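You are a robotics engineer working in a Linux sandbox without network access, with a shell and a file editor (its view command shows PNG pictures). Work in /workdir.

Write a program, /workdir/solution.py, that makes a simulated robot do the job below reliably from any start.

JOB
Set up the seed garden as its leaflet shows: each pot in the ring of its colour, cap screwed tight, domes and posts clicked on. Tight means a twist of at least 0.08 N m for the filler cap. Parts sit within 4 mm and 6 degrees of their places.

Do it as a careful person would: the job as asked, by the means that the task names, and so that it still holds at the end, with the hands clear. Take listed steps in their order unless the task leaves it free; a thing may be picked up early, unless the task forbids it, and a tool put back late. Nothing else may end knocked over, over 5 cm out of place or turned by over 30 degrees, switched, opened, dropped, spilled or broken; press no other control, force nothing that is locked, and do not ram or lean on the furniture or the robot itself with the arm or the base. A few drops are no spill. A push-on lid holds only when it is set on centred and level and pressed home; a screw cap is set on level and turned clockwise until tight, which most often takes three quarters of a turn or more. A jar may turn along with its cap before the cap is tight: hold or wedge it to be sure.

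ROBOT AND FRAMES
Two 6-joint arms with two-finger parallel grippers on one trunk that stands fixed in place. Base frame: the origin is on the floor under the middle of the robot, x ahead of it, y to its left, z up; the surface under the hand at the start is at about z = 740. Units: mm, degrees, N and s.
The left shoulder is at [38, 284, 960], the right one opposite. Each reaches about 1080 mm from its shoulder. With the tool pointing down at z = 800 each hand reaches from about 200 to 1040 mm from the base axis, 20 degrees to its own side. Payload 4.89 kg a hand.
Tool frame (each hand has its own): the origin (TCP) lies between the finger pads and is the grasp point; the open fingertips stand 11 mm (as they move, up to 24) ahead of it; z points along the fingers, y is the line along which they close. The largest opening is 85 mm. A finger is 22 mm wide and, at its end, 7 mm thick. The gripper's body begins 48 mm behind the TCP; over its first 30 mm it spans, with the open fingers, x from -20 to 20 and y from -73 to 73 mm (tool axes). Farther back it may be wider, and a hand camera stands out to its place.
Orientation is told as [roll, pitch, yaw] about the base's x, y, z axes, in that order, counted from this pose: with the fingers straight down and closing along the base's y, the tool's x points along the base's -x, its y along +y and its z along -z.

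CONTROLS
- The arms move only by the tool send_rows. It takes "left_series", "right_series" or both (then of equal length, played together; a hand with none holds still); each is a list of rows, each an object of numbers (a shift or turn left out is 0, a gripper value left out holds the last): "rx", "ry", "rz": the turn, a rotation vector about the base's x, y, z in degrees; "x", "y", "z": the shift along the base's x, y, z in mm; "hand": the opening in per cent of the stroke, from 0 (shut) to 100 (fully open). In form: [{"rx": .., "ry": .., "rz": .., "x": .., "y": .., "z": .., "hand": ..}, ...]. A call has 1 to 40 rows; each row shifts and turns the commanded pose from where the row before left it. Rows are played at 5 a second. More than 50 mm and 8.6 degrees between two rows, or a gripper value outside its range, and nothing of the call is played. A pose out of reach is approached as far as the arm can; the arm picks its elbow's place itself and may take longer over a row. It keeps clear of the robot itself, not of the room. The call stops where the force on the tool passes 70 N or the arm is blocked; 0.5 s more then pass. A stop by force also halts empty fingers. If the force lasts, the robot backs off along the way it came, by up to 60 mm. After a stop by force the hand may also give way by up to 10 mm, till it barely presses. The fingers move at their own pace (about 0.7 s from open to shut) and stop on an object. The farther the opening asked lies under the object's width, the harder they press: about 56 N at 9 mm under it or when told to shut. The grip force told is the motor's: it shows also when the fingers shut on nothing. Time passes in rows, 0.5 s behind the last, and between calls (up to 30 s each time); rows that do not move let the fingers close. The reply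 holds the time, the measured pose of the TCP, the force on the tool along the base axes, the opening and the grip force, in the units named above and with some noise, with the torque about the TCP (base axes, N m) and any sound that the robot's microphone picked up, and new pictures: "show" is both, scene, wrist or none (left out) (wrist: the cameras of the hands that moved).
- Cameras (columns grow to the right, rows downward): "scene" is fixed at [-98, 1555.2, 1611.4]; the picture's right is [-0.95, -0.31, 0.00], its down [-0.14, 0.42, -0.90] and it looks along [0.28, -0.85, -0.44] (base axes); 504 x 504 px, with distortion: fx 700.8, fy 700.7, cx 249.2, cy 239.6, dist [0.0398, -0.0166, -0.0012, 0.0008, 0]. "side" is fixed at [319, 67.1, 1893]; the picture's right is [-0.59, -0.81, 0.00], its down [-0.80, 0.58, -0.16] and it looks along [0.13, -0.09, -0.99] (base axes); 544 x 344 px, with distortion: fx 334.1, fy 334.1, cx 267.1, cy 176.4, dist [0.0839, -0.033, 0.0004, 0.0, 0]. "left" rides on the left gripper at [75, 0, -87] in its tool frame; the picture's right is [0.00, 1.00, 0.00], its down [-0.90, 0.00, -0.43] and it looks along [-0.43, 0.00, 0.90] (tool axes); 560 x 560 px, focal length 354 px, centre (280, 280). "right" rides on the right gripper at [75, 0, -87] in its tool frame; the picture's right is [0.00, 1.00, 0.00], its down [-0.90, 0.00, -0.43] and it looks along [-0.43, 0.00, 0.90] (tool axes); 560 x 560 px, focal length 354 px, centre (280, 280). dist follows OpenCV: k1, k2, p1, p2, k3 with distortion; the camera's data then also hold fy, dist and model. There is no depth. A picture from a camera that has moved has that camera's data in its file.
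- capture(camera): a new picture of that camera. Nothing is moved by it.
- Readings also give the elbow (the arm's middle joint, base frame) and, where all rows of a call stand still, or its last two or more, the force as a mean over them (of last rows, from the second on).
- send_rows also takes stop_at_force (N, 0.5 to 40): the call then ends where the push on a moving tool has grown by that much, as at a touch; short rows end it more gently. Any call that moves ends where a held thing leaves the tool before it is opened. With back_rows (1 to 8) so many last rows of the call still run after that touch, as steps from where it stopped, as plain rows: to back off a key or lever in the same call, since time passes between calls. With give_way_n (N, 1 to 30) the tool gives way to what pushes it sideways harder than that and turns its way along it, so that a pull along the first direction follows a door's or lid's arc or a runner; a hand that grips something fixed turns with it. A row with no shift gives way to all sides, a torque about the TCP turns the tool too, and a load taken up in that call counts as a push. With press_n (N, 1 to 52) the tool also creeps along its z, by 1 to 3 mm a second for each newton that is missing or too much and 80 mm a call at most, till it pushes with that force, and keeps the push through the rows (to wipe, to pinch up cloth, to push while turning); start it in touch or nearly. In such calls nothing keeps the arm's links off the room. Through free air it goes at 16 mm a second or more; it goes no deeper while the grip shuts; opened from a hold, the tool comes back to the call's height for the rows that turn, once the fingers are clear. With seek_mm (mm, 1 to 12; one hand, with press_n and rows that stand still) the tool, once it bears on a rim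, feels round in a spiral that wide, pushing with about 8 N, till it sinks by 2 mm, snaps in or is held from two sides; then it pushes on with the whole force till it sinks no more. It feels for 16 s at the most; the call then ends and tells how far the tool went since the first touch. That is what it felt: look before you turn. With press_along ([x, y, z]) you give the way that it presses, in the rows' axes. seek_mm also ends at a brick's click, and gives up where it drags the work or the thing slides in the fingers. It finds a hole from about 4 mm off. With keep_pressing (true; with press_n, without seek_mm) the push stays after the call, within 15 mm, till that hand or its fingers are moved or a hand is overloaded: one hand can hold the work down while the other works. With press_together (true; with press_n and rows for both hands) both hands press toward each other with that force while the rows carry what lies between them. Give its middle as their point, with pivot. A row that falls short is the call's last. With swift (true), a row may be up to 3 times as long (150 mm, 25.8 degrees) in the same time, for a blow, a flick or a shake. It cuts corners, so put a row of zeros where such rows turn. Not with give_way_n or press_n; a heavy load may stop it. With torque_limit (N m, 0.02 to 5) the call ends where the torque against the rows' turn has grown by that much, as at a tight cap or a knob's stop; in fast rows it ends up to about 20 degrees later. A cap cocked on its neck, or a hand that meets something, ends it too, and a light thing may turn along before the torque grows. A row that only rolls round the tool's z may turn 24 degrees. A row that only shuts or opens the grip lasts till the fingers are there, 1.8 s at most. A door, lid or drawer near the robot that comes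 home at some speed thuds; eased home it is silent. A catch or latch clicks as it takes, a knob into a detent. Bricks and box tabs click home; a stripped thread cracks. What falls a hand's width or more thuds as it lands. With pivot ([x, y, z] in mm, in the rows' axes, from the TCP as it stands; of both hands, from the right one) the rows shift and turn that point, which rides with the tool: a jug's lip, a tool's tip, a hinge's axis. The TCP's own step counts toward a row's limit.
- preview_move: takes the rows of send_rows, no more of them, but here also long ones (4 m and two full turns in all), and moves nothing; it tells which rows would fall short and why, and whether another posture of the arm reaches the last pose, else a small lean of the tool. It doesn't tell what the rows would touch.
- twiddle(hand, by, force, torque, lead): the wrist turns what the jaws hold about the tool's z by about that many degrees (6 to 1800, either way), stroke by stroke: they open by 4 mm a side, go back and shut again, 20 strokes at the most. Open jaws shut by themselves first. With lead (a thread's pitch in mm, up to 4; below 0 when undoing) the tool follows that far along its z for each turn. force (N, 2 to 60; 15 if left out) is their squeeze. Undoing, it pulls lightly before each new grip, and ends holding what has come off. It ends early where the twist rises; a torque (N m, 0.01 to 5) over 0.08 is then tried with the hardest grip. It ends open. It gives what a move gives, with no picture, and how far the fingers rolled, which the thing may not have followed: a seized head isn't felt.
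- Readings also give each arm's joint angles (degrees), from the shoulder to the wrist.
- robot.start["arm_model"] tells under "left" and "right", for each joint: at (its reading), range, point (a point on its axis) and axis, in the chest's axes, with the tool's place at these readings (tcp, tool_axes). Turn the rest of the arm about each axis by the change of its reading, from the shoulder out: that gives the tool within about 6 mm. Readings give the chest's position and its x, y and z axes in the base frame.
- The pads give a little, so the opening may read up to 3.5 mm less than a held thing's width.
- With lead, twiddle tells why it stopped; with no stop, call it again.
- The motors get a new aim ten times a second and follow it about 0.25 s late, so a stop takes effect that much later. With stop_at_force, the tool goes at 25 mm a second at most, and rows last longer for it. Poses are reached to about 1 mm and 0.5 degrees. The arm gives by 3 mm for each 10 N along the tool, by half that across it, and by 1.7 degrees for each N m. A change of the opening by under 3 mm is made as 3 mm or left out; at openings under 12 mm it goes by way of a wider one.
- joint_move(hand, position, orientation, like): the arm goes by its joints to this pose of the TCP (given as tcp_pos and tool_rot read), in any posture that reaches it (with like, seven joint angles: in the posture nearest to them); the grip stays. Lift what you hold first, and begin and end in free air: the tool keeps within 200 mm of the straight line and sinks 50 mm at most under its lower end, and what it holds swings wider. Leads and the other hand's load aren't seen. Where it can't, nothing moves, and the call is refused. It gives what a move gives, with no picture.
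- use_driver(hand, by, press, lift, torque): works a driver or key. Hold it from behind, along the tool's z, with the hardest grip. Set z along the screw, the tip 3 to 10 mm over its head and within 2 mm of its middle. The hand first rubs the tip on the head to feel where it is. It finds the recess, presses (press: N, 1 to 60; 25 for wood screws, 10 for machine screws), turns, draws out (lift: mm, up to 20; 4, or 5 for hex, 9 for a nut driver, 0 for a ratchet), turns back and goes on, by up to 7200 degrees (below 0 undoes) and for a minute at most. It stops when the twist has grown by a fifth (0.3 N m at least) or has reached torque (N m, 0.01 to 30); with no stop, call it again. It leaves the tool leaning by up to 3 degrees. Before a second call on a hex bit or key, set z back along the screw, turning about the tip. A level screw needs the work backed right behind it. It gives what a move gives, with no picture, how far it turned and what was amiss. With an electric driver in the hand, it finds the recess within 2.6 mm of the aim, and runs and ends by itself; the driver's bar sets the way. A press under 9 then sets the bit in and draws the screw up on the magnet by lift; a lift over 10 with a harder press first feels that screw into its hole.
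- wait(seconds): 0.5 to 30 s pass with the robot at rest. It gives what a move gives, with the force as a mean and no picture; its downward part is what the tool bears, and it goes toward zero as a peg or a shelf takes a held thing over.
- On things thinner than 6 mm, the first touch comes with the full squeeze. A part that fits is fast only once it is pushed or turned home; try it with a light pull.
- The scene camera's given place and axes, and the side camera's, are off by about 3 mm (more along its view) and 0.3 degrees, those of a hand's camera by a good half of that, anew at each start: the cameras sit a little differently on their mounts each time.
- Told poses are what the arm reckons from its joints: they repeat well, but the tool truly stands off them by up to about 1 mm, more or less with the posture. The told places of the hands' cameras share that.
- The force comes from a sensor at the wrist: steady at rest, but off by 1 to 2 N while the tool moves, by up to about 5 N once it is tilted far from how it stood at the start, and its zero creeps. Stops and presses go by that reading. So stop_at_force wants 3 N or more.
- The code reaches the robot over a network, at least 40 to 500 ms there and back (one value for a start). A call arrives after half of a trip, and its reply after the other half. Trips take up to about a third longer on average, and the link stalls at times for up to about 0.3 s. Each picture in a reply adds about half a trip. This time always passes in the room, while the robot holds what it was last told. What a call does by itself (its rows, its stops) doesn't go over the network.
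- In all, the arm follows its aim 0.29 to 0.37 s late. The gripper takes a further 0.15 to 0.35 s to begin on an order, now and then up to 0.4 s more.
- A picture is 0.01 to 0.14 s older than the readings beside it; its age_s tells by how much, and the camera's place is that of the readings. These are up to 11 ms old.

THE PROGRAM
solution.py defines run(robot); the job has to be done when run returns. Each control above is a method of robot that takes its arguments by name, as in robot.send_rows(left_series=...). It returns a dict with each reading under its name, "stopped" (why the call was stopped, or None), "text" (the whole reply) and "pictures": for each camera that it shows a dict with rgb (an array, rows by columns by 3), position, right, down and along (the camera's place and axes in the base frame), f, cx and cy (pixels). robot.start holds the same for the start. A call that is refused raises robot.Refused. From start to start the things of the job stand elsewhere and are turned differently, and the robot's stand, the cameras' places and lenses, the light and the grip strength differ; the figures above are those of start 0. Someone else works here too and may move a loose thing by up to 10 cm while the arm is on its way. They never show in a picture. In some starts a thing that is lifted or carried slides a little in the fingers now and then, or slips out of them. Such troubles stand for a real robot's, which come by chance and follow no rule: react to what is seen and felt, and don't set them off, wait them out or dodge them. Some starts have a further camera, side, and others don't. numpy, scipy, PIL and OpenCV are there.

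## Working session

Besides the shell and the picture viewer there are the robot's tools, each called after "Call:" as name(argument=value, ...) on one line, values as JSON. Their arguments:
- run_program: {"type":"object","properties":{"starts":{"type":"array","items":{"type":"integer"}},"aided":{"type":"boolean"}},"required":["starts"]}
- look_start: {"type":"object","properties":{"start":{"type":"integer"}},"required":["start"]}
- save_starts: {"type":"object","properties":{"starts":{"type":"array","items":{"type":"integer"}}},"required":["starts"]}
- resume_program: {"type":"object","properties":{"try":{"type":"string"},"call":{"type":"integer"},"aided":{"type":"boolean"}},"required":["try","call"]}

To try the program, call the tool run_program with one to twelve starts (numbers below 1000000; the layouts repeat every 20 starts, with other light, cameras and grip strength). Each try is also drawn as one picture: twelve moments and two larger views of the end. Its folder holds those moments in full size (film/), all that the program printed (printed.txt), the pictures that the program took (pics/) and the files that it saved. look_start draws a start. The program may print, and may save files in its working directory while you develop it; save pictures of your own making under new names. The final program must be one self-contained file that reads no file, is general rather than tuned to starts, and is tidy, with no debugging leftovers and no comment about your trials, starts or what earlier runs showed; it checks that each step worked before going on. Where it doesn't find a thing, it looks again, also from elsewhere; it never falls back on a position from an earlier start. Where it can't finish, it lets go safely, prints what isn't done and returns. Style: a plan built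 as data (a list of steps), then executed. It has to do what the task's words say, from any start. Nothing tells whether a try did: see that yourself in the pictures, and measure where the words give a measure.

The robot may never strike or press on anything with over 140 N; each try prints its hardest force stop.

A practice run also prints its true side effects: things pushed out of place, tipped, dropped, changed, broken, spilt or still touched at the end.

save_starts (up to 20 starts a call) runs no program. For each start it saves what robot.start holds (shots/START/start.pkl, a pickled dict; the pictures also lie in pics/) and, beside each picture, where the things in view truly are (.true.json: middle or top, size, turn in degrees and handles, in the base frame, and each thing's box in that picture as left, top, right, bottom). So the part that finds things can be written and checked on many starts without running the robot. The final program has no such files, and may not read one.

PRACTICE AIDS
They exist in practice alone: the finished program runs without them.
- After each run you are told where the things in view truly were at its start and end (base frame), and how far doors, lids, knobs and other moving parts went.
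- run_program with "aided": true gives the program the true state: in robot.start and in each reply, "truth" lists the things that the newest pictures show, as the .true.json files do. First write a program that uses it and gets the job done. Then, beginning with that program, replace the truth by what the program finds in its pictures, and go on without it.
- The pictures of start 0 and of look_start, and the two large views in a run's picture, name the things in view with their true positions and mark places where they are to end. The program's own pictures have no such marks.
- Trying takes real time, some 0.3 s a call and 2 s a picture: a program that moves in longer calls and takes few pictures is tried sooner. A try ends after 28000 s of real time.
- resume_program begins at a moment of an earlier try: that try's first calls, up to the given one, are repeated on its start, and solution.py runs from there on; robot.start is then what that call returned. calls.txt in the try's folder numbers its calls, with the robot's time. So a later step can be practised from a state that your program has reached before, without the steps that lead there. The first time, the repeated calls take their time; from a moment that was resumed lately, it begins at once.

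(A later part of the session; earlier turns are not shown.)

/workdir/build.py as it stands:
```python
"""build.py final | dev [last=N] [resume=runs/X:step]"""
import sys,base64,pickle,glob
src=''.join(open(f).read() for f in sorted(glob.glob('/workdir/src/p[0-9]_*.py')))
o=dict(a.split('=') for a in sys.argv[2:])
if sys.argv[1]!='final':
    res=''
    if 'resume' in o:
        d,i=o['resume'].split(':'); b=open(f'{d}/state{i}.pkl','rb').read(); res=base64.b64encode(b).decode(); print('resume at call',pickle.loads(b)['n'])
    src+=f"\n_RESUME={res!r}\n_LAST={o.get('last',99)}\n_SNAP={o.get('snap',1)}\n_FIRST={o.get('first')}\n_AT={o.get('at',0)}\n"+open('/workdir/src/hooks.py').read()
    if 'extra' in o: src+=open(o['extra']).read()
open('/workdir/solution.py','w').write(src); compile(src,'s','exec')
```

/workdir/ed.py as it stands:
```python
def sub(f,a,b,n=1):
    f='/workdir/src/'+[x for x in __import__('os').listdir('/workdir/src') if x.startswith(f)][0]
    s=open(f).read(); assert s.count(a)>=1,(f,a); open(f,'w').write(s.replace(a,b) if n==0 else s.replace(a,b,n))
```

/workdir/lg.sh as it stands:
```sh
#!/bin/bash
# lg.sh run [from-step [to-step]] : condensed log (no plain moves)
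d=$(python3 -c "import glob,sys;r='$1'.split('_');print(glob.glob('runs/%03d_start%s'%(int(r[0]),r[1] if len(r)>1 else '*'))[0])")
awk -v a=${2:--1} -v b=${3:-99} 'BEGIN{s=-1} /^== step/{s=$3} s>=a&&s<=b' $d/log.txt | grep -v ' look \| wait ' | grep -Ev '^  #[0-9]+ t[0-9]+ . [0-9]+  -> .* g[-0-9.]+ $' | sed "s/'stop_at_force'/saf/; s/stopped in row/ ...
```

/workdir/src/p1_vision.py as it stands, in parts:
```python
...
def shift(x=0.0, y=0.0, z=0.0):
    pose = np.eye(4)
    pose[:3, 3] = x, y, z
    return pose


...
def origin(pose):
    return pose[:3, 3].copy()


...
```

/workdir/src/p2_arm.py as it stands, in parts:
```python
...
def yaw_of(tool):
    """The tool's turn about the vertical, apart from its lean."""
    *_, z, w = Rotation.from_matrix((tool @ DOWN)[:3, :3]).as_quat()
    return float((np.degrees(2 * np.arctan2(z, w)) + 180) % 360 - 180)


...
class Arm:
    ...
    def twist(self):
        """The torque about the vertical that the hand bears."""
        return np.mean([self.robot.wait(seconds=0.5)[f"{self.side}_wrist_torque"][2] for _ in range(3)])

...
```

```bash
cd /workdir && grep -E "^  #(109|110|111|141|142|143|145) " runs/026_start11/log.txt | cut -c1-200; W=230 ./lg.sh 25_10 2 3 | head -50; python3 build.py dev last=4 resume=runs/025_start10:3
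```

```text
  #109 t267 l wait {'seconds': 0.5} -> [537.3 7.0 860.7] [0.3 -24.0 89.4] F[-1.4 -1.2 -0.4] T[0.130 -0.180 -0.060] w33.5 g43.8 
  #110 t268 l wait {'seconds': 0.5} -> [537.3 7.0 860.7] [0.3 -24.0 89.4] F[-1.4 -1.1 -0.5] T[0.150 -0.170 -0.060] w33.5 g43.7 
  #111 t270 l wait {'seconds': 0.5} -> [537.3 7.0 860.7] [0.3 -24.0 89.4] F[-1.4 -1.1 -0.5] T[0.160 -0.170 -0.060] w33.5 g43.6 
  #141 t369 l wait {'seconds': 0.5} -> [537.2 12.1 855.1] [0.0 0.2 35.4] F[-3.1 1.2 12.1] T[0.120 0.030 0.110] w32.8 g41.4 
  #142 t371 l wait {'seconds': 0.5} -> [537.2 12.0 855.1] [0.0 0.2 35.4] F[-2.9 1.1 11.3] T[0.130 0.010 0.110] w32.8 g41.4 
  #143 t372 l wait {'seconds': 0.5} -> [537.2 12.0 855.1] [0.0 0.2 35.4] F[-2.9 1.1 11.3] T[0.130 0.050 0.110] w32.8 g41.1 
  #145 t376 l 4  -> [537.2 12.1 874.9] [0.0 0.2 35.4] F[-0.3 -1.0 -0.3] T[0.180 -0.010 -0.020] w43.5 g0.0 
== step 2 cap -> deck  (call 76, real 272s)
  #77 t161 l 14 [54.0] -> [321.9 315.7 949.4] [-0.2 -0.2 0.2] F[-0.2 -0.4 -0.1] T[0.060 -0.010 -0.010] w54.4 g0.0 
     follow cap [78] 0.91 [319.5 317.5 751.0] h-0.0 l0.0 d[-2.0 0.9 0.0]  TRUE[0 -0 -1] tilt0
  #80 t170 l 30 {saf: 6} -> [319.7 317.0 806.9] [-0.2 -0.2 0.2] F[-0.2 -0.6 0.6] T[0.080 0.000 -0.010] w54.4 g0.1 
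     follow cap [78, 81] 0.92 [319.6 317.3 751.0] h-0.0 l0.0 d[0.1 -0.2 0.0]  TRUE[0 -0 -1] tilt0
  #82 t173 l 10 {saf: 6} -> [319.9 317.2 776.1] [-0.2 -0.2 0.2] F[0.4 -1.3 0.0] T[0.180 0.060 -0.010] w54.4 g0.1 
  #83 t175 l 3 [22.0] -> [319.9 317.1 776.1] [0.3 0.0 0.2] F[0.1 -0.7 0.4] T[0.060 0.030 0.000] w34.0 g44.0 
     follow deck [86] 1.00 [490.6 92.0 819.2] h-88.8 l0.0 d[-0.1 -0.1 0.0]  TRUE[0 0 -1] tilt0
     load cap [86] 0.93 [556.6 -1.0 908.8] h-43.7 l0.4 d[-0.5 0.1 0.6] in hand [-0.2 0.1 25.6] [0.3 -0.5 0.0] TRUE[-1 -0 -1] tilt0
  #88 t184 l 3 {saf: 6} -> [525.7 27.0 888.6] [0.2 0.1 -43.7] F[-0.5 -0.9 0.4] T[0.120 -0.050 0.000] w34.0 g44.0 
     load cap [89] 0.89 [526.0 26.9 862.8] h-43.7 l0.5 d[-0.2 0.0 0.2] in hand [-0.3 0.1 25.8] [0.3 -0.7 0.0] TRUE[0 -0 -1] tilt0
  #91 t189 l 13 {saf: 5} -> [526.2 26.5 859.9] [0.1 0.6 -44.2] F[-0.8 -0.4 0.5] T[0.070 -0.180 0.020] w34.0 g43.4 row 11: TOUCH
  #95 t195 l 9 {'press_n': 8, 'press_along': [0, 0, -1], 'torque_limit': 0.085} -> [526.2 26.5 859.5] [0.3 0.5 -79.6] F[-1.4 0.1 7.8] T[0.070 -0.010 0.030] w34.0 g43.5 
  #96 t197 l 3 [44.0] -> [526.1 26.6 859.6] [0.3 0.5 -79.7] F[-0.2 -0.5 0.8] T[0.050 -0.040 0.020] w44.0 g0.0 
  #100 t207 l 7 {saf: 6} -> [526.6 26.4 860.1] [0.5 0.4 82.1] F[-0.5 -0.4 0.6] T[0.060 -0.040 0.010] w44.0 g0.1 
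  #101 t209 l 3 [22.0] -> [526.6 26.5 860.0] [0.2 0.9 82.1] F[-0.2 -0.5 0.4] T[0.100 0.020 0.000] w33.2 g43.0 
  #102 t218 l 40 {'press_n': 8, 'press_along': [0, 0, -1], 'torque_limit': 0.085} -> [526.6 26.2 858.5] [0.3 0.8 -77.7] F[-2.8 1.6 9.2] T[0.120 0.100 0.020] w33.2 g42.8 
  #103 t220 l 3 [44.0] -> [526.6 26.1 858.6] [0.3 0.8 -77.7] F[0.0 -0.6 0.8] T[0.080 0.010 -0.010] w43.5 g0.1 
  #107 t230 l 6 {saf: 6} -> [526.9 26.8 858.6] [0.2 0.9 81.9] F[-0.3 -0.2 1.0] T[0.040 -0.010 0.010] w43.5 g0.2 
  #108 t231 l 3 [22.0] -> [526.8 26.8 858.8] [0.1 0.9 81.9] F[-0.3 -0.3 1.1] T[0.050 -0.030 0.000] w33.7 g44.3 
  #109 t240 l 40 {'press_n': 8, 'press_along': [0, 0, -1], 'torque_limit': 0.085} -> [527.0 25.6 857.1] [0.2 0.7 -77.9] F[-0.8 -1.8 6.5] T[0.090 0.070 0.010] w33.7 g43.3 
  #110 t242 l 3 [44.0] -> [527.0 25.7 857.1] [0.2 0.7 -77.9] F[-0.3 -0.3 0.5] T[0.040 -0.030 -0.010] w43.5 g0.0 
  #115 t253 l 6 {saf: 6} -> [526.2 28.2 857.1] [0.1 1.1 82.3] F[-0.3 -0.7 0.1] T[0.090 -0.020 0.010] w43.5 g0.1 
  #116 t255 l 3 [22.0] -> [526.2 28.2 857.3] [0.1 1.1 81.8] F[-0.1 -0.9 0.4] T[0.110 -0.040 0.010] w33.7 g44.0 
  #117 t264 l 40 {'press_n': 8, 'press_along': [0, 0, -1], 'torque_limit': 0.085} -> [527.1 25.1 855.6] [0.1 0.9 -77.9] F[-2.7 1.4 9.4] T[0.060 0.010 0.030] w33.7 g44.6 
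  #118 t267 l 3 [44.0] -> [527.1 25.1 855.7] [0.1 0.9 -78.0] F[-0.6 -0.2 0.1] T[0.040 -0.070 -0.020] w44.4 g0.0 
  #123 t278 l 6 {saf: 6} -> [526.3 28.6 855.9] [-0.1 1.1 81.9] F[0.2 -0.6 0.6] T[0.080 0.020 -0.010] w44.0 g0.1 
  #124 t279 l 3 [22.0] -> [526.3 28.6 856.0] [-0.2 1.1 81.9] F[0.1 -0.6 0.8] T[0.080 0.000 0.000] w33.2 g43.7 
  #125 t281 l 40 {'press_n': 8, 'press_along': [0, 0, -1], 'torque_limit': 0.085} -> [526.4 28.6 855.9] [-0.2 1.1 76.5] F[0.4 -0.5 0.9] T[0.060 0.050 -0.050] w33.2 g44.0 row 3: the torque grew by the amount asked; the commanded po
  #142 t300 l 3 [44.0] -> [527.1 28.3 856.1] [0.0 0.9 70.8] F[0.0 -1.6 0.6] T[0.060 0.010 0.000] w44.0 g0.1 
     follow deck [147] 0.41 [488.5 92.7 819.2] h-86.9 l0.0 d[-2.1 0.7 0.0]  TRUE[1 -1 3] tilt3
     sits cap [147, 144] 0.70 [527.1 27.8 831.0] h-88.8 l0.0 d[1.1 1.1 0.0]  TRUE[-0 0 0] tilt3
     sits cap [147] 0.90 [527.1 27.9 831.0] h-88.8 l0.0 d[1.1 1.2 0.0]  TRUE[-0 0 0] tilt3
== step 3 orange pot -> deck  (call 148, real 557s)
     fit deck [164] 0.90 [489.7 92.5 821.2] h-87.1 l0.0 d[-0.9 0.6 2.0] 
     rig [152, 155, 158, 161, 164] 0.80 [490.2 91.9 823.2] h-87.3 l0.0 d[0.5 -0.7 1.9] mount [-0.89 1.26 -1.46][-0.05 -0.00 0.16] skew [0.03 -0.40 0.00] TRUE[-1 0 -1] tilt3
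  #165 t331 r 10 [61.4] -> [396.5 -144.4 941.4] [-0.3 0.0 -30.0] F[-0.4 -0.2 0.4] T[0.050 -0.060 -0.010] w61.2 g0.1 
     follow orange pot [166] 0.76 [396.3 -143.3 751.0] h0.0 l0.0 d[-0.1 1.3 0.0]  TRUE[1 -1 -1] tilt0
  #168 t339 r 19 {saf: 6} -> [396.9 -143.4 856.7] [-0.3 0.0 -30.1] F[-0.7 -0.3 0.3] T[0.080 -0.100 0.020] w61.2 g0.0 
     follow orange pot [166, 169] 0.48 [394.9 -142.9 751.0] h0.0 l0.0 d[-1.4 0.5 0.0]  TRUE[2 -1 -1] tilt0
     search orange pot #169 z751 0.7s 0.78 [395 -143 750]; 0.15 [443 -189 751]
  MISHAP the orange pot has been moved
== step 3 orange pot -> deck  (call 169, real 592s)
  #170 t342 r 9 [61.4] -> [395.4 -143.7 941.4] [-0.4 0.2 -0.1] F[-0.6 0.1 0.0] T[0.020 -0.050 -0.020] w61.2 g0.0 
     follow orange pot [171] 0.80 [395.9 -144.3 751.0] h0.0 l0.0 d[0.7 -0.9 0.0]  TRUE[1 0 -1] tilt0
     check_neighbours dome 1 [171] 0.60 [324.5 -283.4 751.0] h0.0 l0.0 d[-0.4 0.7 0.0]  TRUE[-1 -3 -2] tilt0
     check_neighbours dome 3 [171] 0.64 [399.3 -282.2 751.0] h-0.0 l0.0 d[-0.4 0.2 0.0]  TRUE[1 -2 -2] tilt0
  #173 t351 r 19 {saf: 6} -> [396.2 -144.6 857.2] [0.2 0.2 30.0] F[-0.1 0.0 1.2] T[0.010 -0.010 0.000] w61.2 g0.1 
     follow orange pot [171, 174] 0.50 [395.9 -144.7 751.0] h0.0 l0.0 d[-0.0 -0.4 0.0]  TRUE[1 1 -1] tilt0
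     search orange pot #174 z751 0.6s 0.78 [395 -146 749]; 0.10 [443 -209 751]
resume at call 148
```

```bash
cd /workdir && cat > /tmp/e.py <<'EOF'
from ed import sub
sub('p4','axis, untwisted, turned = shift(*origin(part.pose)), arm.twist(), 0.0','axis, turned = shift(*origin(part.pose)), 0.0')
sub('p4','first, upright = yaw_of(arm.aim), arm.aim[2, 2] < -0.995','first, upright, untwisted = yaw_of(arm.aim), arm.aim[2, 2] < -0.995, arm.twist()')
EOF
PYTHONPATH=. python3 /tmp/e.py; python3 build.py dev last=4 resume=runs/025_start10:3
```

```text
resume at call 148
```

Call:
resume_program(try="runs/025_start10", call=148, aided=true)

```text
start 10: the program ran to its end; ended at 421 s after 74 calls; force stops 0; side effects: none; picture: runs/027_start10/film.png
truly, at the start (base frame, mm): garden tank middle [490.0, 93.0, 787.0], turned -89.0 degrees; level float middle [540.0, 322.0, 790.0], turned -89.0 degrees; grow deck middle [422.0, 436.0, 765.0], turned 1.0 degrees; green net pot middle [473.0, -143.0, 780.0], turned -89.0 degrees; seed sponge middle [322.0, -216.0, 783.0], turned -89.0 degrees; purple net pot middle [321.0, -146.0, 780.0], turned -89.0 degrees; seed sponge middle [398.0, -214.0, 783.0], turned -89.0 degrees; yellow net pot middle [549.0, -141.0, 780.0], turned -89.0 degrees; seed sponge middle [474.0, -213.0, 783.0], turned -89.0 degrees; orange net pot middle [397.0, -144.0, 780.0], turned -89.0 degrees; seed sponge middle [550.0, -211.0, 783.0], turned -89.0 degrees; lamp bar middle [340.0, 89.0, 757.0], turned -89.0 degrees; filler cap middle [320.0, 317.0, 758.0], turned -89.0 degrees; sprouting dome middle [324.0, -286.0, 765.0], turned -89.0 degrees; sprouting dome middle [400.0, -284.0, 765.0], turned -89.0 degrees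; sprouting dome middle [476.0, -283.0, 765.0], turned -89.0 degrees
truly, at the end (base frame, mm): garden tank middle [496.0, 91.0, 787.0], turned -87.0 degrees; level float middle [527.0, 158.0, 812.0], turned -135.0 degrees; grow deck middle [496.0, 91.0, 833.0], turned -87.0 degrees; green net pot middle [473.0, -143.0, 780.0], turned -89.0 degrees; seed sponge middle [322.0, -216.0, 783.0], turned -89.0 degrees; purple net pot middle [321.0, -146.0, 780.0], turned -89.0 degrees; seed sponge middle [398.0, -214.0, 783.0], turned -89.0 degrees; yellow net pot middle [549.0, -141.0, 780.0], turned -89.0 degrees; seed sponge middle [474.0, -213.0, 783.0], turned -89.0 degrees; orange net pot middle [481.0, -9.0, 817.0], turned -76.0 degrees; seed sponge middle [550.0, -211.0, 783.0], turned -89.0 degrees; lamp bar middle [340.0, 90.0, 757.0], turned -89.0 degrees; filler cap middle [533.0, 27.0, 837.0], turned 50.0 degrees; sprouting dome middle [324.0, -286.0, 765.0], turned -89.0 degrees; sprouting dome middle [400.0, -284.0, 765.0], turned -89.0 degrees; sprouting dome middle [476.0, -283.0, 765.0], turned -89.0 degrees
```

```bash
cd /workdir && W=200 ./lg.sh 27_10 | head -70
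```

```text
== step 3 deck -> tank  (call 149, real 515s)
     follow deck [153] 0.72 [489.1 92.9 819.2] h-87.2 l0.0 d[-0.7 0.2 0.0]  TRUE[-0 -1 3] tilt3
     sits deck [153, 150] 0.98 [488.5 92.0 822.8] h-87.0 l3.5 d[-0.6 -0.9 3.6]  TRUE[-0 -0 -0] tilt3
  #155 t317 l 22 [32.0] -> [522.6 93.9 977.9] [-3.6 0.3 -87.0] F[-0.4 -0.6 0.0] T[0.090 -0.050 0.010] w32.0 g0.0 
     follow deck [156] 1.00 [488.8 92.0 822.8] h-87.1 l3.5 d[0.2 -0.1 0.0]  TRUE[-1 0 -0] tilt3
  #158 t324 l 18 {saf: 6} -> [522.5 93.6 894.6] [-3.6 0.3 -87.0] F[0.4 -0.5 0.4] T[0.050 0.070 0.010] w32.0 g0.0 
     follow deck [156, 159] 0.98 [488.8 92.0 822.8] h-87.1 l3.5 d[-0.0 -0.0 0.0]  TRUE[-1 0 -0] tilt3
  #160 t328 l 11 {saf: 6} -> [522.8 93.6 857.9] [-3.6 0.3 -87.0] F[-0.1 -0.4 0.7] T[0.040 0.000 -0.010] w32.0 g0.0 
  #161 t330 l 3 [0.0] -> [522.7 93.7 857.9] [-3.5 -0.2 -87.0] F[-0.1 -0.6 0.7] T[0.050 0.040 0.010] w12.1 g43.7 
     follow tank [165] 0.83 [495.8 91.2 751.0] h-86.9 l0.0 d[6.7 -1.8 0.0]  TRUE[0 -0 -2] tilt0
     load deck [165] 0.82 [513.6 4.8 1005.4] h2.6 l0.2 d[-0.1 1.8 -0.2] in hand [0.1 -30.0 36.9] [0.1 0.1 0.0] TRUE[0 0 0] tilt0
     load deck [168] 0.86 [496.6 90.6 875.8] h-86.8 l0.1 d[0.0 0.1 -0.0] in hand [0.1 -29.9 36.9] [0.2 0.0 -0.0] TRUE[-1 -1 -0] tilt0
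  #171 t346 l 25 {saf: 5} -> [525.8 92.6 855.8] [0.0 -0.2 -86.7] F[0.5 -0.6 1.2] T[0.120 0.300 -0.010] w12.1 g43.8 row 23: TOUCH
  #172 t348 l 3 [22.0] -> [525.8 92.6 855.8] [0.0 -0.2 -86.7] F[0.5 -0.2 0.2] T[0.010 0.080 0.000] w22.4 g0.1 
     sits deck [177, 174] 0.99 [495.6 90.7 819.1] h-86.7 l0.2 d[-0.2 -0.4 -0.1]  TRUE[0 0 -1] tilt0
     sits deck [177] 1.00 [495.6 91.0 819.2] h-86.7 l0.0 d[-0.2 -0.2 0.0]  TRUE[0 -0 -1] tilt0
== step 4 orange pot -> deck  (call 178, real 593s)
     fit deck [194] 1.00 [496.2 91.4 816.3] h-86.8 l0.0 d[0.7 0.4 -2.9] 
     rig [182, 185, 188, 191, 194] 0.99 [496.0 90.7 817.9] h-86.7 l0.0 d[-0.3 -0.6 1.6] mount [-0.17 1.98 -1.23][0.09 -0.09 -0.18] skew [0.03 -0.11 0.00] TRUE[0 0 1] tilt0
  #196 t381 r 10 [61.4] -> [396.3 -144.5 935.8] [-0.2 0.1 -30.1] F[-0.0 -0.3 -0.1] T[0.030 0.030 -0.020] w61.2 g0.0 
     follow orange pot [197] 0.72 [397.0 -144.3 751.0] h0.0 l0.0 d[0.7 0.4 0.0]  TRUE[-0 0 -1] tilt0
  #199 t389 r 19 {saf: 6} -> [397.3 -143.9 850.7] [-0.3 0.2 -30.1] F[0.0 -0.2 0.1] T[0.050 -0.010 0.010] w61.2 g0.1 
     follow orange pot [197, 200] 0.77 [397.0 -144.1 751.0] h0.0 l0.0 d[0.0 0.2 0.0]  TRUE[-0 0 -1] tilt0
  #201 t392 r 10 {saf: 6} -> [397.4 -143.8 816.4] [-0.3 0.2 -30.1] F[-0.1 -0.3 0.8] T[0.080 0.020 0.010] w61.2 g0.0 
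  #202 t395 r 3 [36.4] -> [397.3 -143.9 816.6] [0.1 -0.2 -30.1] F[-0.3 -0.4 0.4] T[0.070 -0.010 0.010] w40.8 g16.9 
     follow deck [206] 0.98 [495.5 90.9 819.2] h-86.7 l0.0 d[-0.4 0.2 0.0]  TRUE[0 0 -1] tilt0
     load orange pot [206] 0.69 [519.9 -16.5 869.8] h-11.8 l0.5 d[-0.1 0.6 -0.8] in hand [0.3 0.1 66.2] [0.3 -0.5 0.0] TRUE[0 -1 -1] tilt1
  #209 t403 r 5 {saf: 6} -> [481.8 -9.8 916.1] [0.3 0.7 -11.4] F[0.0 -0.6 0.0] T[0.110 0.000 0.000] w40.8 g18.0 
     load orange pot [210] 0.71 [480.6 -9.2 851.5] h-11.4 l0.3 d[0.3 -0.2 -0.2] in hand [0.6 -0.1 65.9] [0.5 -0.4 0.0] TRUE[0 0 -1] tilt1
  #215 t413 r 28 {saf: 5} -> [482.6 -9.5 853.1] [0.7 0.2 -11.8] F[0.0 -0.1 0.1] T[0.030 0.020 0.020] w39.6 g19.6 row 25: TOUCH
  #216 t415 r 3 [51.4] -> [481.8 -9.7 853.5] [0.4 0.6 -11.8] F[0.0 -0.3 0.2] T[0.100 -0.020 0.010] w51.2 g0.0 
     follow deck [221] 0.92 [495.7 90.8 819.2] h-86.6 l0.0 d[0.2 -0.1 0.0]  TRUE[0 0 -1] tilt0
     sits orange pot [221, 218] 0.80 [481.1 -8.4 787.9] h-86.6 l0.0 d[-0.4 0.8 -0.8]  TRUE[-0 -1 -1] tilt0
     sits orange pot [221] 0.89 [481.1 -8.3 788.7] h-86.6 l0.0 d[-0.5 0.9 0.0]  TRUE[-0 -1 -1] tilt0
== end real 691s
```

```bash
cd /workdir && python3 build.py dev resume=runs/025_start14:17 first=18 at=532
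```

```text
resume at call 528
```

Call:
resume_program(try="runs/025_start14", call=532, aided=true)

```text
start 14: the program ran to its end; ended at 1151 s after 47 calls; force stops 0; side effects: none; picture: runs/028_start14/film.png
truly, at the start (base frame, mm): garden tank middle [533.0, 29.0, 787.0], turned -89.0 degrees; level float middle [585.0, 257.0, 790.0], turned -89.0 degrees; grow deck middle [469.0, 373.0, 765.0], turned 1.0 degrees; green net pot middle [513.0, -207.0, 780.0], turned -89.0 degrees; seed sponge middle [362.0, -278.0, 783.0], turned -89.0 degrees; purple net pot middle [361.0, -208.0, 780.0], turned -89.0 degrees; seed sponge middle [438.0, -277.0, 783.0], turned -89.0 degrees; yellow net pot middle [589.0, -206.0, 780.0], turned -89.0 degrees; seed sponge middle [514.0, -277.0, 783.0], turned -89.0 degrees; orange net pot middle [437.0, -207.0, 780.0], turned -89.0 degrees; seed sponge middle [590.0, -276.0, 783.0], turned -89.0 degrees; lamp bar middle [383.0, 27.0, 757.0], turned -89.0 degrees; filler cap middle [365.0, 255.0, 758.0], turned -89.0 degrees; sprouting dome middle [363.0, -348.0, 765.0], turned -89.0 degrees; sprouting dome middle [439.0, -347.0, 765.0], turned -89.0 degrees; sprouting dome middle [515.0, -347.0, 765.0], turned -89.0 degrees
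truly, at the end (base frame, mm): garden tank middle [536.0, 29.0, 787.0], turned -91.0 degrees; level float middle [572.0, 95.0, 812.0], turned -141.0 degrees; grow deck middle [534.0, 29.0, 833.0], turned -91.0 degrees; green net pot middle [517.0, 130.0, 817.0], turned -107.0 degrees; seed sponge middle [517.0, 130.0, 823.0], turned -90.0 degrees; purple net pot middle [516.0, 62.0, 817.0], turned -106.0 degrees; seed sponge middle [513.0, -69.0, 823.0], turned -91.0 degrees; yellow net pot middle [515.0, -5.0, 817.0], turned 74.0 degrees; seed sponge middle [516.0, 63.0, 823.0], turned -80.0 degrees; orange net pot middle [513.0, -69.0, 817.0], turned -91.0 degrees; seed sponge middle [514.0, -4.0, 823.0], turned -89.0 degrees; lamp bar middle [515.0, 30.0, 927.0], turned -91.0 degrees; filler cap middle [567.0, -38.0, 837.0], turned 50.0 degrees; sprouting dome middle [515.0, -5.0, 857.0], turned -88.0 degrees; sprouting dome middle [517.0, 130.0, 857.0], turned -110.0 degrees; sprouting dome middle [513.0, -69.0, 857.0], turned -46.0 degrees
Taking it up again: the lamp bar has been moved
Taking it up again: the lamp bar had to be dragged clear first
The seed garden is set up.
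```

```bash
cd /workdir && ls runs | tail -3 && W=200 ./lg.sh 28_14 | head -60
```

```text
026_start11
027_start10
028_start14
== step 18 lamp bar -> post 1  (call 533, real 1756s)
  #535 t1058 l 8 [60.0] -> [382.9 60.3 915.0] [-0.2 -0.2 -89.3] F[0.1 0.5 -0.1] T[-0.080 0.050 -0.010] w60.0 g0.1 
     follow lamp bar [536] 0.01 [385.8 22.3 750.5] h90.3 l0.0 d[2.2 -3.6 0.0]  TRUE[55 -32 -0] tilt0
     follow lamp bar [536] 0.01 [385.8 22.3 750.5] h90.3 l0.1 d[2.2 -3.6 0.0]  TRUE[55 -32 -0] tilt0
     search lamp bar #536 z750 3.6s 0.99 [441 -10 750]; 0.99 [441 -10 750]
  MISHAP the lamp bar has been moved
== step 18 lamp bar -> post 1  (call 536, real 1764s)
  #538 t1067 l 11 [50.0] -> [437.3 -144.6 978.0] [0.0 23.7 -91.7] F[-0.0 -0.3 -0.6] T[0.060 0.020 0.000] w50.0 g0.0 
     follow lamp bar [539] 0.99 [441.5 -10.5 750.5] h88.4 l0.0 d[0.5 -0.2 0.0]  TRUE[-0 0 -0] tilt0
  #541 t1077 l 36 {saf: 6} -> [438.3 -145.2 807.0] [0.0 23.6 -91.7] F[0.1 0.2 -0.6] T[0.020 0.010 0.020] w50.0 g0.1 
     follow lamp bar [539, 542] 0.98 [441.4 -10.6 750.5] h88.4 l0.0 d[-0.1 -0.2 0.0]  TRUE[-0 1 -0] tilt0
  #543 t1081 l 9 {saf: 6} -> [438.0 -145.9 778.1] [0.0 23.6 -91.7] F[-0.3 0.0 -0.5] T[0.050 -0.030 0.010] w50.0 g0.0 
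  #544 t1083 l 3 [28.0] -> [437.9 -145.9 778.1] [0.0 23.5 -91.6] F[-0.3 -0.1 -0.2] T[0.370 0.050 0.340] w40.0 g57.6 
  #545 t1087 l 17 {saf: 12} -> [380.0 -109.1 778.8] [-0.1 23.6 -91.8] F[0.8 0.0 -2.5] T[-0.110 0.120 0.070] w40.0 g57.9 
  #546 t1089 l 3 [50.0] -> [380.2 -108.9 779.7] [-0.1 23.6 -91.8] F[0.2 0.1 -1.3] T[0.070 0.070 0.030] w50.0 g0.0 
  MISHAP the lamp bar had to be dragged clear first
== step 18 lamp bar -> post 1  (call 547, real 1806s)
     search lamp bar #550 z750 3.8s 1.00 [384 26 750]; 0.54 [382 -67 751]
  #552 t1104 l 14 [60.0] -> [383.9 -7.3 914.5] [-0.1 -0.1 88.4] F[-0.0 0.6 0.1] T[-0.130 -0.030 0.030] w60.0 g0.0 
     follow lamp bar [553] 0.99 [383.8 26.9 750.5] h88.4 l0.0 d[-0.3 0.4 0.0]  TRUE[0 -1 -0] tilt0
  #555 t1112 l 23 {saf: 6} -> [383.1 -7.2 806.4] [-0.1 -0.1 88.4] F[0.8 0.0 0.3] T[-0.010 0.120 0.020] w60.0 g0.1 
     follow lamp bar [553, 556] 0.96 [383.7 26.5 750.5] h88.4 l0.0 d[-0.0 -0.4 0.0]  TRUE[0 -0 -0] tilt0
  #557 t1116 l 10 {saf: 6} -> [383.2 -7.2 775.7] [-0.1 -0.1 88.4] F[0.6 0.7 0.0] T[-0.110 0.090 0.020] w60.0 g0.0 
  #558 t1118 l 3 [28.0] -> [383.1 -7.1 775.8] [0.3 0.4 88.4] F[-0.1 0.4 0.6] T[-0.250 0.010 -0.020] w40.0 g57.9 
     follow deck [562] 0.55 [534.6 29.2 818.7] h-91.5 l0.0 d[0.1 0.2 0.0]  TRUE[-1 -0 -0] tilt0
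     follow post 1 [562] 0.65 [512.4 -127.6 780.0] h-91.2 l0.0 d[0.7 -0.2 0.0] 
     follow deck [565] 0.25 [534.1 28.9 818.7] h-91.6 l0.0 d[-0.5 -0.3 0.0]  TRUE[-0 0 -0] tilt0
     follow post 2 [565] 0.87 [518.8 186.6 780.0] h-91.1 l0.0 d[-0.9 -0.3 0.0] 
     load lamp bar [565] 0.78 [587.0 261.6 1012.4] h88.4 l0.8 d[-0.2 -0.3 0.8] in hand [-33.9 -0.1 25.9] [0.2 -0.9 -0.0] TRUE[0 -0 1] tilt0
     load lamp bar [568] 0.71 [515.6 29.6 958.0] h88.9 l1.5 d[-0.1 -0.1 0.9] in hand [-34.0 -0.2 26.8] [0.2 0.5 0.1] TRUE[0 0 -2] tilt4
  #571 t1137 l 16 {saf: 5} -> [514.5 -4.4 947.0] [0.1 -1.7 88.9] F[0.2 0.1 1.6] T[0.290 0.080 0.020] w40.0 g57.8 row 13: TOUCH
  #572 t1139 l 3 [50.0] -> [514.5 -4.2 947.1] [0.3 -0.5 88.9] F[0.4 0.0 0.4] T[-0.030 0.030 0.010] w50.0 g0.1 
     follow deck [577] 0.89 [534.5 28.8 818.7] h-91.5 l0.0 d[-0.1 -0.4 0.0]  TRUE[-1 0 -0] tilt0
     sits lamp bar [577, 574] 0.74 [515.4 30.0 920.9] h88.8 l0.8 d[-0.2 0.9 1.0]  TRUE[-0 -0 -1] tilt0
     sits lamp bar [577] 0.75 [515.4 29.6 920.0] h88.8 l0.0 d[-0.1 0.5 0.0]  TRUE[-0 0 0] tilt0
== end real 1899s
```

```bash
cd /workdir && python3 build.py dev && cp -r src src_029
```

```text
(no output)
```

Call:
run_program(starts=[17,16,15,10,18,19,11,14], aided=true)

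```text
start 17: the program ran to its end; ended at 969 s after 632 calls; force stops 0; side effects: none; picture: runs/029_start17/film.png
truly, at the start (base frame, mm): garden tank middle [488.0, 20.0, 787.0], turned -92.0 degrees; level float middle [550.0, 246.0, 790.0], turned -92.0 degrees; grow deck middle [438.0, 366.0, 765.0], turned -2.0 degrees; green net pot middle [460.0, -215.0, 780.0], turned -92.0 degrees; seed sponge middle [306.0, -280.0, 783.0], turned -92.0 degrees; purple net pot middle [308.0, -211.0, 780.0], turned -92.0 degrees; seed sponge middle [382.0, -283.0, 783.0], turned -92.0 degrees; yellow net pot middle [536.0, -217.0, 780.0], turned -92.0 degrees; seed sponge middle [458.0, -285.0, 783.0], turned -92.0 degrees; orange net pot middle [384.0, -213.0, 780.0], turned -92.0 degrees; seed sponge middle [534.0, -287.0, 783.0], turned -92.0 degrees; lamp bar middle [338.0, 24.0, 757.0], turned -92.0 degrees; filler cap middle [330.0, 252.0, 758.0], turned -92.0 degrees; sprouting dome middle [304.0, -350.0, 765.0], turned -92.0 degrees; sprouting dome middle [380.0, -353.0, 765.0], turned -92.0 degrees; sprouting dome middle [456.0, -355.0, 765.0], turned -92.0 degrees
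truly, at the end (base frame, mm): garden tank middle [489.0, 19.0, 787.0], turned -92.0 degrees; level float middle [525.0, 85.0, 812.0], turned -137.0 degrees; grow deck middle [489.0, 20.0, 833.0], turned -91.0 degrees; green net pot middle [472.0, 120.0, 817.0], turned -49.0 degrees; seed sponge middle [473.0, 120.0, 823.0], turned -99.0 degrees; purple net pot middle [470.0, 53.0, 817.0], turned -138.0 degrees; seed sponge middle [467.0, -78.0, 823.0], turned -94.0 degrees; yellow net pot middle [469.0, -13.0, 817.0], turned -138.0 degrees; seed sponge middle [468.0, -12.0, 823.0], turned -97.0 degrees; orange net pot middle [468.0, -79.0, 817.0], turned -92.0 degrees; seed sponge middle [469.0, 53.0, 823.0], turned -99.0 degrees; lamp bar middle [469.0, 20.0, 927.0], turned -92.0 degrees; filler cap middle [522.0, -46.0, 837.0], turned 153.0 degrees; sprouting dome middle [469.0, -13.0, 857.0], turned 72.0 degrees; sprouting dome middle [468.0, -79.0, 857.0], turned -36.0 degrees; sprouting dome middle [472.0, 120.0, 857.0], turned -77.0 degrees
Taking it up again: the cap has been moved
The seed garden is set up.

start 16: the program ran to its end; ended at 1204 s after 647 calls; force stops 0; side effects: none; picture: runs/029_start16/film.png
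truly, at the start (base frame, mm): garden tank middle [471.0, 50.0, 787.0], turned -91.0 degrees; level float middle [531.0, 276.0, 790.0], turned -91.0 degrees; grow deck middle [419.0, 396.0, 765.0], turned -1.0 degrees; green net pot middle [444.0, -185.0, 780.0], turned -91.0 degrees; seed sponge middle [290.0, -251.0, 783.0], turned -91.0 degrees; purple net pot middle [292.0, -181.0, 780.0], turned -91.0 degrees; seed sponge middle [366.0, -253.0, 783.0], turned -91.0 degrees; yellow net pot middle [519.0, -187.0, 780.0], turned -91.0 degrees; seed sponge middle [442.0, -255.0, 783.0], turned -91.0 degrees; orange net pot middle [368.0, -183.0, 780.0], turned -91.0 degrees; seed sponge middle [518.0, -257.0, 783.0], turned -91.0 degrees; lamp bar middle [321.0, 53.0, 757.0], turned -91.0 degrees; filler cap middle [311.0, 281.0, 758.0], turned -91.0 degrees; sprouting dome middle [288.0, -321.0, 765.0], turned -91.0 degrees; sprouting dome middle [364.0, -323.0, 765.0], turned -91.0 degrees; sprouting dome middle [440.0, -325.0, 765.0], turned -91.0 degrees
truly, at the end (base frame, mm): garden tank middle [474.0, 49.0, 787.0], turned -93.0 degrees; level float middle [511.0, 113.0, 812.0], turned -47.0 degrees; grow deck middle [473.0, 51.0, 833.0], turned -93.0 degrees; green net pot middle [458.0, 151.0, 817.0], turned -48.0 degrees; seed sponge middle [457.0, 151.0, 823.0], turned -94.0 degrees; purple net pot middle [455.0, 85.0, 817.0], turned -139.0 degrees; seed sponge middle [451.0, 20.0, 823.0], turned -95.0 degrees; yellow net pot middle [452.0, 19.0, 817.0], turned 41.0 degrees; seed sponge middle [448.0, -46.0, 823.0], turned -94.0 degrees; orange net pot middle [448.0, -46.0, 817.0], turned -95.0 degrees; seed sponge middle [456.0, 85.0, 823.0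], turned -94.0 degrees; lamp bar middle [455.0, 50.0, 927.0], turned -93.0 degrees; filler cap middle [504.0, -17.0, 837.0], turned 142.0 degrees; sprouting dome middle [448.0, -46.0, 857.0], turned -94.0 degrees; sprouting dome middle [458.0, 151.0, 857.0], turned -19.0 degrees; sprouting dome middle [455.0, 85.0, 857.0], turned -94.0 degrees
The seed garden is set up.

start 15: the program ran to its end; ended at 1105 s after 606 calls; force stops 0; side effects: none; picture: runs/029_start15/film.png
truly, at the start (base frame, mm): garden tank middle [511.0, 42.0, 787.0], turned -86.0 degrees; level float middle [549.0, 274.0, 790.0], turned -86.0 degrees; grow deck middle [426.0, 382.0, 765.0], turned 4.0 degrees; green net pot middle [506.0, -194.0, 780.0], turned -86.0 degrees; seed sponge middle [360.0, -275.0, 783.0], turned -86.0 degrees; purple net pot middle [355.0, -205.0, 780.0], turned -86.0 degrees; seed sponge middle [436.0, -269.0, 783.0], turned -86.0 degrees; yellow net pot middle [582.0, -188.0, 780.0], turned -86.0 degrees; seed sponge middle [511.0, -264.0, 783.0], turned -86.0 degrees; orange net pot middle [431.0, -199.0, 780.0], turned -86.0 degrees; seed sponge middle [587.0, -258.0, 783.0], turned -86.0 degrees; lamp bar middle [361.0, 31.0, 757.0], turned -86.0 degrees; filler cap middle [330.0, 257.0, 758.0], turned -86.0 degrees; sprouting dome middle [365.0, -345.0, 765.0], turned -86.0 degrees; sprouting dome middle [441.0, -339.0, 765.0], turned -86.0 degrees; sprouting dome middle [517.0, -333.0, 765.0], turned -86.0 degrees
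truly, at the end (base frame, mm): garden tank middle [512.0, 42.0, 787.0], turned -86.0 degrees; level float middle [542.0, 110.0, 812.0], turned -37.0 degrees; grow deck middle [513.0, 42.0, 833.0], turned -86.0 degrees; green net pot middle [486.0, 139.0, 817.0], turned -141.0 degrees; seed sponge middle [487.0, 140.0, 823.0], turned -82.0 degrees; purple net pot middle [492.0, 74.0, 817.0], turned -144.0 degrees; seed sponge middle [501.0, -58.0, 823.0], turned -79.0 degrees; yellow net pot middle [496.0, 8.0, 817.0], turned -129.0 degrees; seed sponge middle [497.0, 9.0, 823.0], turned -86.0 degrees; orange net pot middle [501.0, -59.0, 817.0], turned -82.0 degrees; seed sponge middle [492.0, 75.0, 823.0], turned -80.0 degrees; lamp bar middle [492.0, 41.0, 927.0], turned -86.0 degrees; filler cap middle [552.0, -21.0, 837.0], turned 61.0 degrees; sprouting dome middle [501.0, -59.0, 857.0], turned 128.0 degrees; sprouting dome middle [492.0, 74.0, 857.0], turned -67.0 degrees; sprouting dome middle [496.0, 8.0, 857.0], turned -98.0 degrees
Taking it up again: the dome 2 has been moved
The seed garden is set up.

start 10: the program ran to its end; ended at 1013 s after 595 calls; force stops 0; side effects: none; picture: runs/029_start10/film.png
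truly, at the start (base frame, mm): garden tank middle [490.0, 93.0, 787.0], turned -89.0 degrees; level float middle [540.0, 322.0, 790.0], turned -89.0 degrees; grow deck middle [422.0, 436.0, 765.0], turned 1.0 degrees; green net pot middle [473.0, -143.0, 780.0], turned -89.0 degrees; seed sponge middle [322.0, -216.0, 783.0], turned -89.0 degrees; purple net pot middle [321.0, -146.0, 780.0], turned -89.0 degrees; seed sponge middle [398.0, -214.0, 783.0], turned -89.0 degrees; yellow net pot middle [549.0, -141.0, 780.0], turned -89.0 degrees; seed sponge middle [474.0, -213.0, 783.0], turned -89.0 degrees; orange net pot middle [397.0, -144.0, 780.0], turned -89.0 degrees; seed sponge middle [550.0, -211.0, 783.0], turned -89.0 degrees; lamp bar middle [340.0, 89.0, 757.0], turned -89.0 degrees; filler cap middle [320.0, 317.0, 758.0], turned -89.0 degrees; sprouting dome middle [324.0, -286.0, 765.0], turned -89.0 degrees; sprouting dome middle [400.0, -284.0, 765.0], turned -89.0 degrees; sprouting dome middle [476.0, -283.0, 765.0], turned -89.0 degrees
truly, at the end (base frame, mm): garden tank middle [490.0, 93.0, 787.0], turned -89.0 degrees; level float middle [523.0, 160.0, 812.0], turned -43.0 degrees; grow deck middle [491.0, 92.0, 833.0], turned -89.0 degrees; green net pot middle [470.0, 191.0, 817.0], turned -119.0 degrees; seed sponge middle [469.0, 191.0, 823.0], turned -88.0 degrees; purple net pot middle [472.0, 126.0, 817.0], turned -103.0 degrees; seed sponge middle [475.0, -6.0, 823.0], turned -89.0 degrees; yellow net pot middle [473.0, 60.0, 817.0], turned -103.0 degrees; seed sponge middle [471.0, 126.0, 823.0], turned -89.0 degrees; orange net pot middle [475.0, -7.0, 817.0], turned -73.0 degrees; seed sponge middle [473.0, 61.0, 823.0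], turned -86.0 degrees; lamp bar middle [471.0, 92.0, 927.0], turned -89.0 degrees; filler cap middle [527.0, 27.0, 837.0], turned 68.0 degrees; sprouting dome middle [470.0, 191.0, 857.0], turned -42.0 degrees; sprouting dome middle [473.0, 60.0, 857.0], turned -88.0 degrees; sprouting dome middle [475.0, -7.0, 857.0], turned -27.0 degrees
The seed garden is set up.

start 18: the program ran to its end; ended at 1259 s after 637 calls; force stops 0; side effects: none; picture: runs/029_start18/film.png
truly, at the start (base frame, mm): garden tank middle [526.0, 137.0, 787.0], turned -90.0 degrees; level float middle [580.0, 365.0, 790.0], turned -90.0 degrees; grow deck middle [464.0, 482.0, 765.0], turned 0.0 degrees; green net pot middle [506.0, -98.0, 780.0], turned -90.0 degrees; seed sponge middle [354.0, -169.0, 783.0], turned -90.0 degrees; purple net pot middle [354.0, -99.0, 780.0], turned -90.0 degrees; seed sponge middle [430.0, -168.0, 783.0], turned -90.0 degrees; yellow net pot middle [582.0, -98.0, 780.0], turned -90.0 degrees; seed sponge middle [506.0, -168.0, 783.0], turned -90.0 degrees; orange net pot middle [430.0, -98.0, 780.0], turned -90.0 degrees; seed sponge middle [582.0, -168.0, 783.0], turned -90.0 degrees; lamp bar middle [376.0, 136.0, 757.0], turned -90.0 degrees; filler cap middle [360.0, 364.0, 758.0], turned -90.0 degrees; sprouting dome middle [354.0, -239.0, 765.0], turned -90.0 degrees; sprouting dome middle [430.0, -238.0, 765.0], turned -90.0 degrees; sprouting dome middle [506.0, -238.0, 765.0], turned -90.0 degrees
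truly, at the end (base frame, mm): garden tank middle [527.0, 137.0, 787.0], turned -90.0 degrees; level float middle [562.0, 203.0, 812.0], turned -135.0 degrees; grow deck middle [526.0, 136.0, 833.0], turned -90.0 degrees; green net pot middle [506.0, 235.0, 817.0], turned -149.0 degrees; seed sponge middle [507.0, 170.0, 823.0], turned -89.0 degrees; purple net pot middle [506.0, 170.0, 817.0], turned -134.0 degrees; seed sponge middle [507.0, 36.0, 823.0], turned -89.0 degrees; yellow net pot middle [506.0, 104.0, 817.0], turned -135.0 degrees; seed sponge middle [505.0, 235.0, 823.0], turned -90.0 degrees; orange net pot middle [507.0, 36.0, 817.0], turned -88.0 degrees; seed sponge middle [506.0, 104.0, 823.0], turned -90.0 degrees; lamp bar middle [507.0, 138.0, 927.0], turned -90.0 degrees; filler cap middle [560.0, 70.0, 837.0], turned 65.0 degrees; sprouting dome middle [507.0, 36.0, 857.0], turned -133.0 degrees; sprouting dome middle [506.0, 235.0, 857.0], turned -74.0 degrees; sprouting dome middle [506.0, 104.0, 857.0], turned 3.0 degrees
Taking it up again: the deck has been moved
Taking it up again: the orange pot does not sit in its place
Taking it up again: the dome 3 slipped out of the fingers
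The seed garden is set up.

start 19: the program ran to its end; ended at 1015 s after 651 calls; force stops 0; side effects: none; picture: runs/029_start19/film.png
truly, at the start (base frame, mm): garden tank middle [480.0, 127.0, 787.0], turned -91.0 degrees; level float middle [541.0, 353.0, 790.0], turned -91.0 degrees; grow deck middle [428.0, 473.0, 765.0], turned -1.0 degrees; green net pot middle [453.0, -108.0, 780.0], turned -91.0 degrees; seed sponge middle [300.0, -174.0, 783.0], turned -91.0 degrees; purple net pot middle [301.0, -105.0, 780.0], turned -91.0 degrees; seed sponge middle [376.0, -176.0, 783.0], turned -91.0 degrees; yellow net pot middle [529.0, -110.0, 780.0], turned -91.0 degrees; seed sponge middle [452.0, -178.0, 783.0], turned -91.0 degrees; orange net pot middle [377.0, -106.0, 780.0], turned -91.0 degrees; seed sponge middle [528.0, -180.0, 783.0], turned -91.0 degrees; lamp bar middle [331.0, 130.0, 757.0], turned -91.0 degrees; filler cap middle [321.0, 358.0, 758.0], turned -91.0 degrees; sprouting dome middle [298.0, -244.0, 765.0], turned -91.0 degrees; sprouting dome middle [374.0, -246.0, 765.0], turned -91.0 degrees; sprouting dome middle [450.0, -248.0, 765.0], turned -91.0 degrees
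truly, at the end (base frame, mm): garden tank middle [481.0, 126.0, 787.0], turned -91.0 degrees; level float middle [517.0, 192.0, 812.0], turned -137.0 degrees; grow deck middle [482.0, 125.0, 833.0], turned -91.0 degrees; green net pot middle [464.0, 225.0, 817.0], turned -47.0 degrees; seed sponge middle [462.0, 158.0, 823.0], turned -95.0 degrees; purple net pot middle [463.0, 159.0, 817.0], turned -138.0 degrees; seed sponge middle [459.0, 27.0, 823.0], turned -92.0 degrees; yellow net pot middle [462.0, 93.0, 817.0], turned -137.0 degrees; seed sponge middle [462.0, 94.0, 823.0], turned -93.0 degrees; orange net pot middle [460.0, 27.0, 817.0], turned -92.0 degrees; seed sponge middle [463.0, 225.0, 823.0], turned -97.0 degrees; lamp bar middle [461.0, 127.0, 927.0], turned -91.0 degrees; filler cap middle [514.0, 59.0, 837.0], turned 69.0 degrees; sprouting dome middle [462.0, 93.0, 857.0], turned -152.0 degrees; sprouting dome middle [463.0, 159.0, 857.0], turned -92.0 degrees; sprouting dome middle [464.0, 225.0, 857.0], turned -12.0 degrees
Taking it up again: the cap has been moved
The seed garden is set up.

start 11: the program ran to its end; ended at 1306 s after 601 calls; force stops 0; side effects: none; picture: runs/029_start11/film.png
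truly, at the start (base frame, mm): garden tank middle [504.0, 79.0, 787.0], turned -90.0 degrees; level float middle [559.0, 307.0, 790.0], turned -90.0 degrees; grow deck middle [444.0, 424.0, 765.0], turned 0.0 degrees; green net pot middle [482.0, -156.0, 780.0], turned -90.0 degrees; seed sponge middle [329.0, -226.0, 783.0], turned -90.0 degrees; purple net pot middle [330.0, -156.0, 780.0], turned -90.0 degrees; seed sponge middle [405.0, -226.0, 783.0], turned -90.0 degrees; yellow net pot middle [558.0, -156.0, 780.0], turned -90.0 degrees; seed sponge middle [481.0, -226.0, 783.0], turned -90.0 degrees; orange net pot middle [406.0, -156.0, 780.0], turned -90.0 degrees; seed sponge middle [557.0, -226.0, 783.0], turned -90.0 degrees; lamp bar middle [354.0, 79.0, 757.0], turned -90.0 degrees; filler cap middle [339.0, 307.0, 758.0], turned -90.0 degrees; sprouting dome middle [329.0, -296.0, 765.0], turned -90.0 degrees; sprouting dome middle [405.0, -296.0, 765.0], turned -90.0 degrees; sprouting dome middle [481.0, -296.0, 765.0], turned -90.0 degrees
truly, at the end (base frame, mm): garden tank middle [504.0, 79.0, 787.0], turned -90.0 degrees; level float middle [538.0, 144.0, 812.0], turned -135.0 degrees; grow deck middle [504.0, 77.0, 833.0], turned -90.0 degrees; green net pot middle [485.0, 176.0, 817.0], turned -135.0 degrees; seed sponge middle [483.0, 109.0, 823.0], turned -90.0 degrees; purple net pot middle [483.0, 110.0, 817.0], turned -137.0 degrees; seed sponge middle [483.0, -22.0, 823.0], turned -90.0 degrees; yellow net pot middle [484.0, 45.0, 817.0], turned -135.0 degrees; seed sponge middle [484.0, 177.0, 823.0], turned -90.0 degrees; orange net pot middle [484.0, -23.0, 817.0], turned -90.0 degrees; seed sponge middle [484.0, 44.0,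 823.0], turned -90.0 degrees; lamp bar middle [484.0, 79.0, 927.0], turned -90.0 degrees; filler cap middle [538.0, 11.0, 837.0], turned 143.0 degrees; sprouting dome middle [484.0, 45.0, 857.0], turned -149.0 degrees; sprouting dome middle [485.0, 176.0, 857.0], turned -90.0 degrees; sprouting dome middle [483.0, 110.0, 857.0], turned 150.0 degrees
Taking it up again: the dome 2 has been moved
The seed garden is set up.

start 14: the program ran to its end; ended at 667 s after 372 calls; force stops 0; side effects: none; picture: runs/029_start14/film.png
truly, at the start (base frame, mm): garden tank middle [533.0, 29.0, 787.0], turned -89.0 degrees; level float middle [585.0, 257.0, 790.0], turned -89.0 degrees; grow deck middle [469.0, 373.0, 765.0], turned 1.0 degrees; green net pot middle [513.0, -207.0, 780.0], turned -89.0 degrees; seed sponge middle [362.0, -278.0, 783.0], turned -89.0 degrees; purple net pot middle [361.0, -208.0, 780.0], turned -89.0 degrees; seed sponge middle [438.0, -277.0, 783.0], turned -89.0 degrees; yellow net pot middle [589.0, -206.0, 780.0], turned -89.0 degrees; seed sponge middle [514.0, -277.0, 783.0], turned -89.0 degrees; orange net pot middle [437.0, -207.0, 780.0], turned -89.0 degrees; seed sponge middle [590.0, -276.0, 783.0], turned -89.0 degrees; lamp bar middle [383.0, 27.0, 757.0], turned -89.0 degrees; filler cap middle [365.0, 255.0, 758.0], turned -89.0 degrees; sprouting dome middle [363.0, -348.0, 765.0], turned -89.0 degrees; sprouting dome middle [439.0, -347.0, 765.0], turned -89.0 degrees; sprouting dome middle [515.0, -347.0, 765.0], turned -89.0 degrees
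truly, at the end (base frame, mm): garden tank middle [533.0, 28.0, 787.0], turned -89.0 degrees; level float middle [567.0, 95.0, 812.0], turned -134.0 degrees; grow deck middle [533.0, 28.0, 833.0], turned -89.0 degrees; green net pot middle [508.0, -206.0, 782.0], turned -67.0 degrees; seed sponge middle [362.0, -278.0, 783.0], turned -89.0 degrees; purple net pot middle [512.0, 61.0, 817.0], turned -112.0 degrees; seed sponge middle [438.0, -277.0, 783.0], turned -89.0 degrees; yellow net pot middle [514.0, -5.0, 817.0], turned -104.0 degrees; seed sponge middle [514.0, -277.0, 783.0], turned -89.0 degrees; orange net pot middle [514.0, -71.0, 817.0], turned -82.0 degrees; seed sponge middle [590.0, -276.0, 783.0], turned -89.0 degrees; lamp bar middle [383.0, 27.0, 757.0], turned -89.0 degrees; filler cap middle [568.0, -37.0, 837.0], turned 51.0 degrees; sprouting dome middle [363.0, -348.0, 765.0], turned -89.0 degrees; sprouting dome middle [439.0, -347.0, 765.0], turned -89.0 degrees; sprouting dome middle [515.0, -347.0, 765.0], turned -89.0 degrees
Taking it up again: the yellow pot has been moved
Taking it up again: the green pot slipped out of the fingers
Taking it up again: the green pot has been moved
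Taking it up again: the green pot has been moved
Taking it up again: the green pot has been moved
Taking it up again: the green pot has been moved
Taking it up again: the green pot has been moved
Taking it up again: the green pot has been moved
Taking it up again: the green pot has been moved
Not done: green pot, sponge 1, sponge 2, sponge 3, sponge 4, dome 1, dome 2, dome 3, dome 4, post 1, post 2, lamp bar
```

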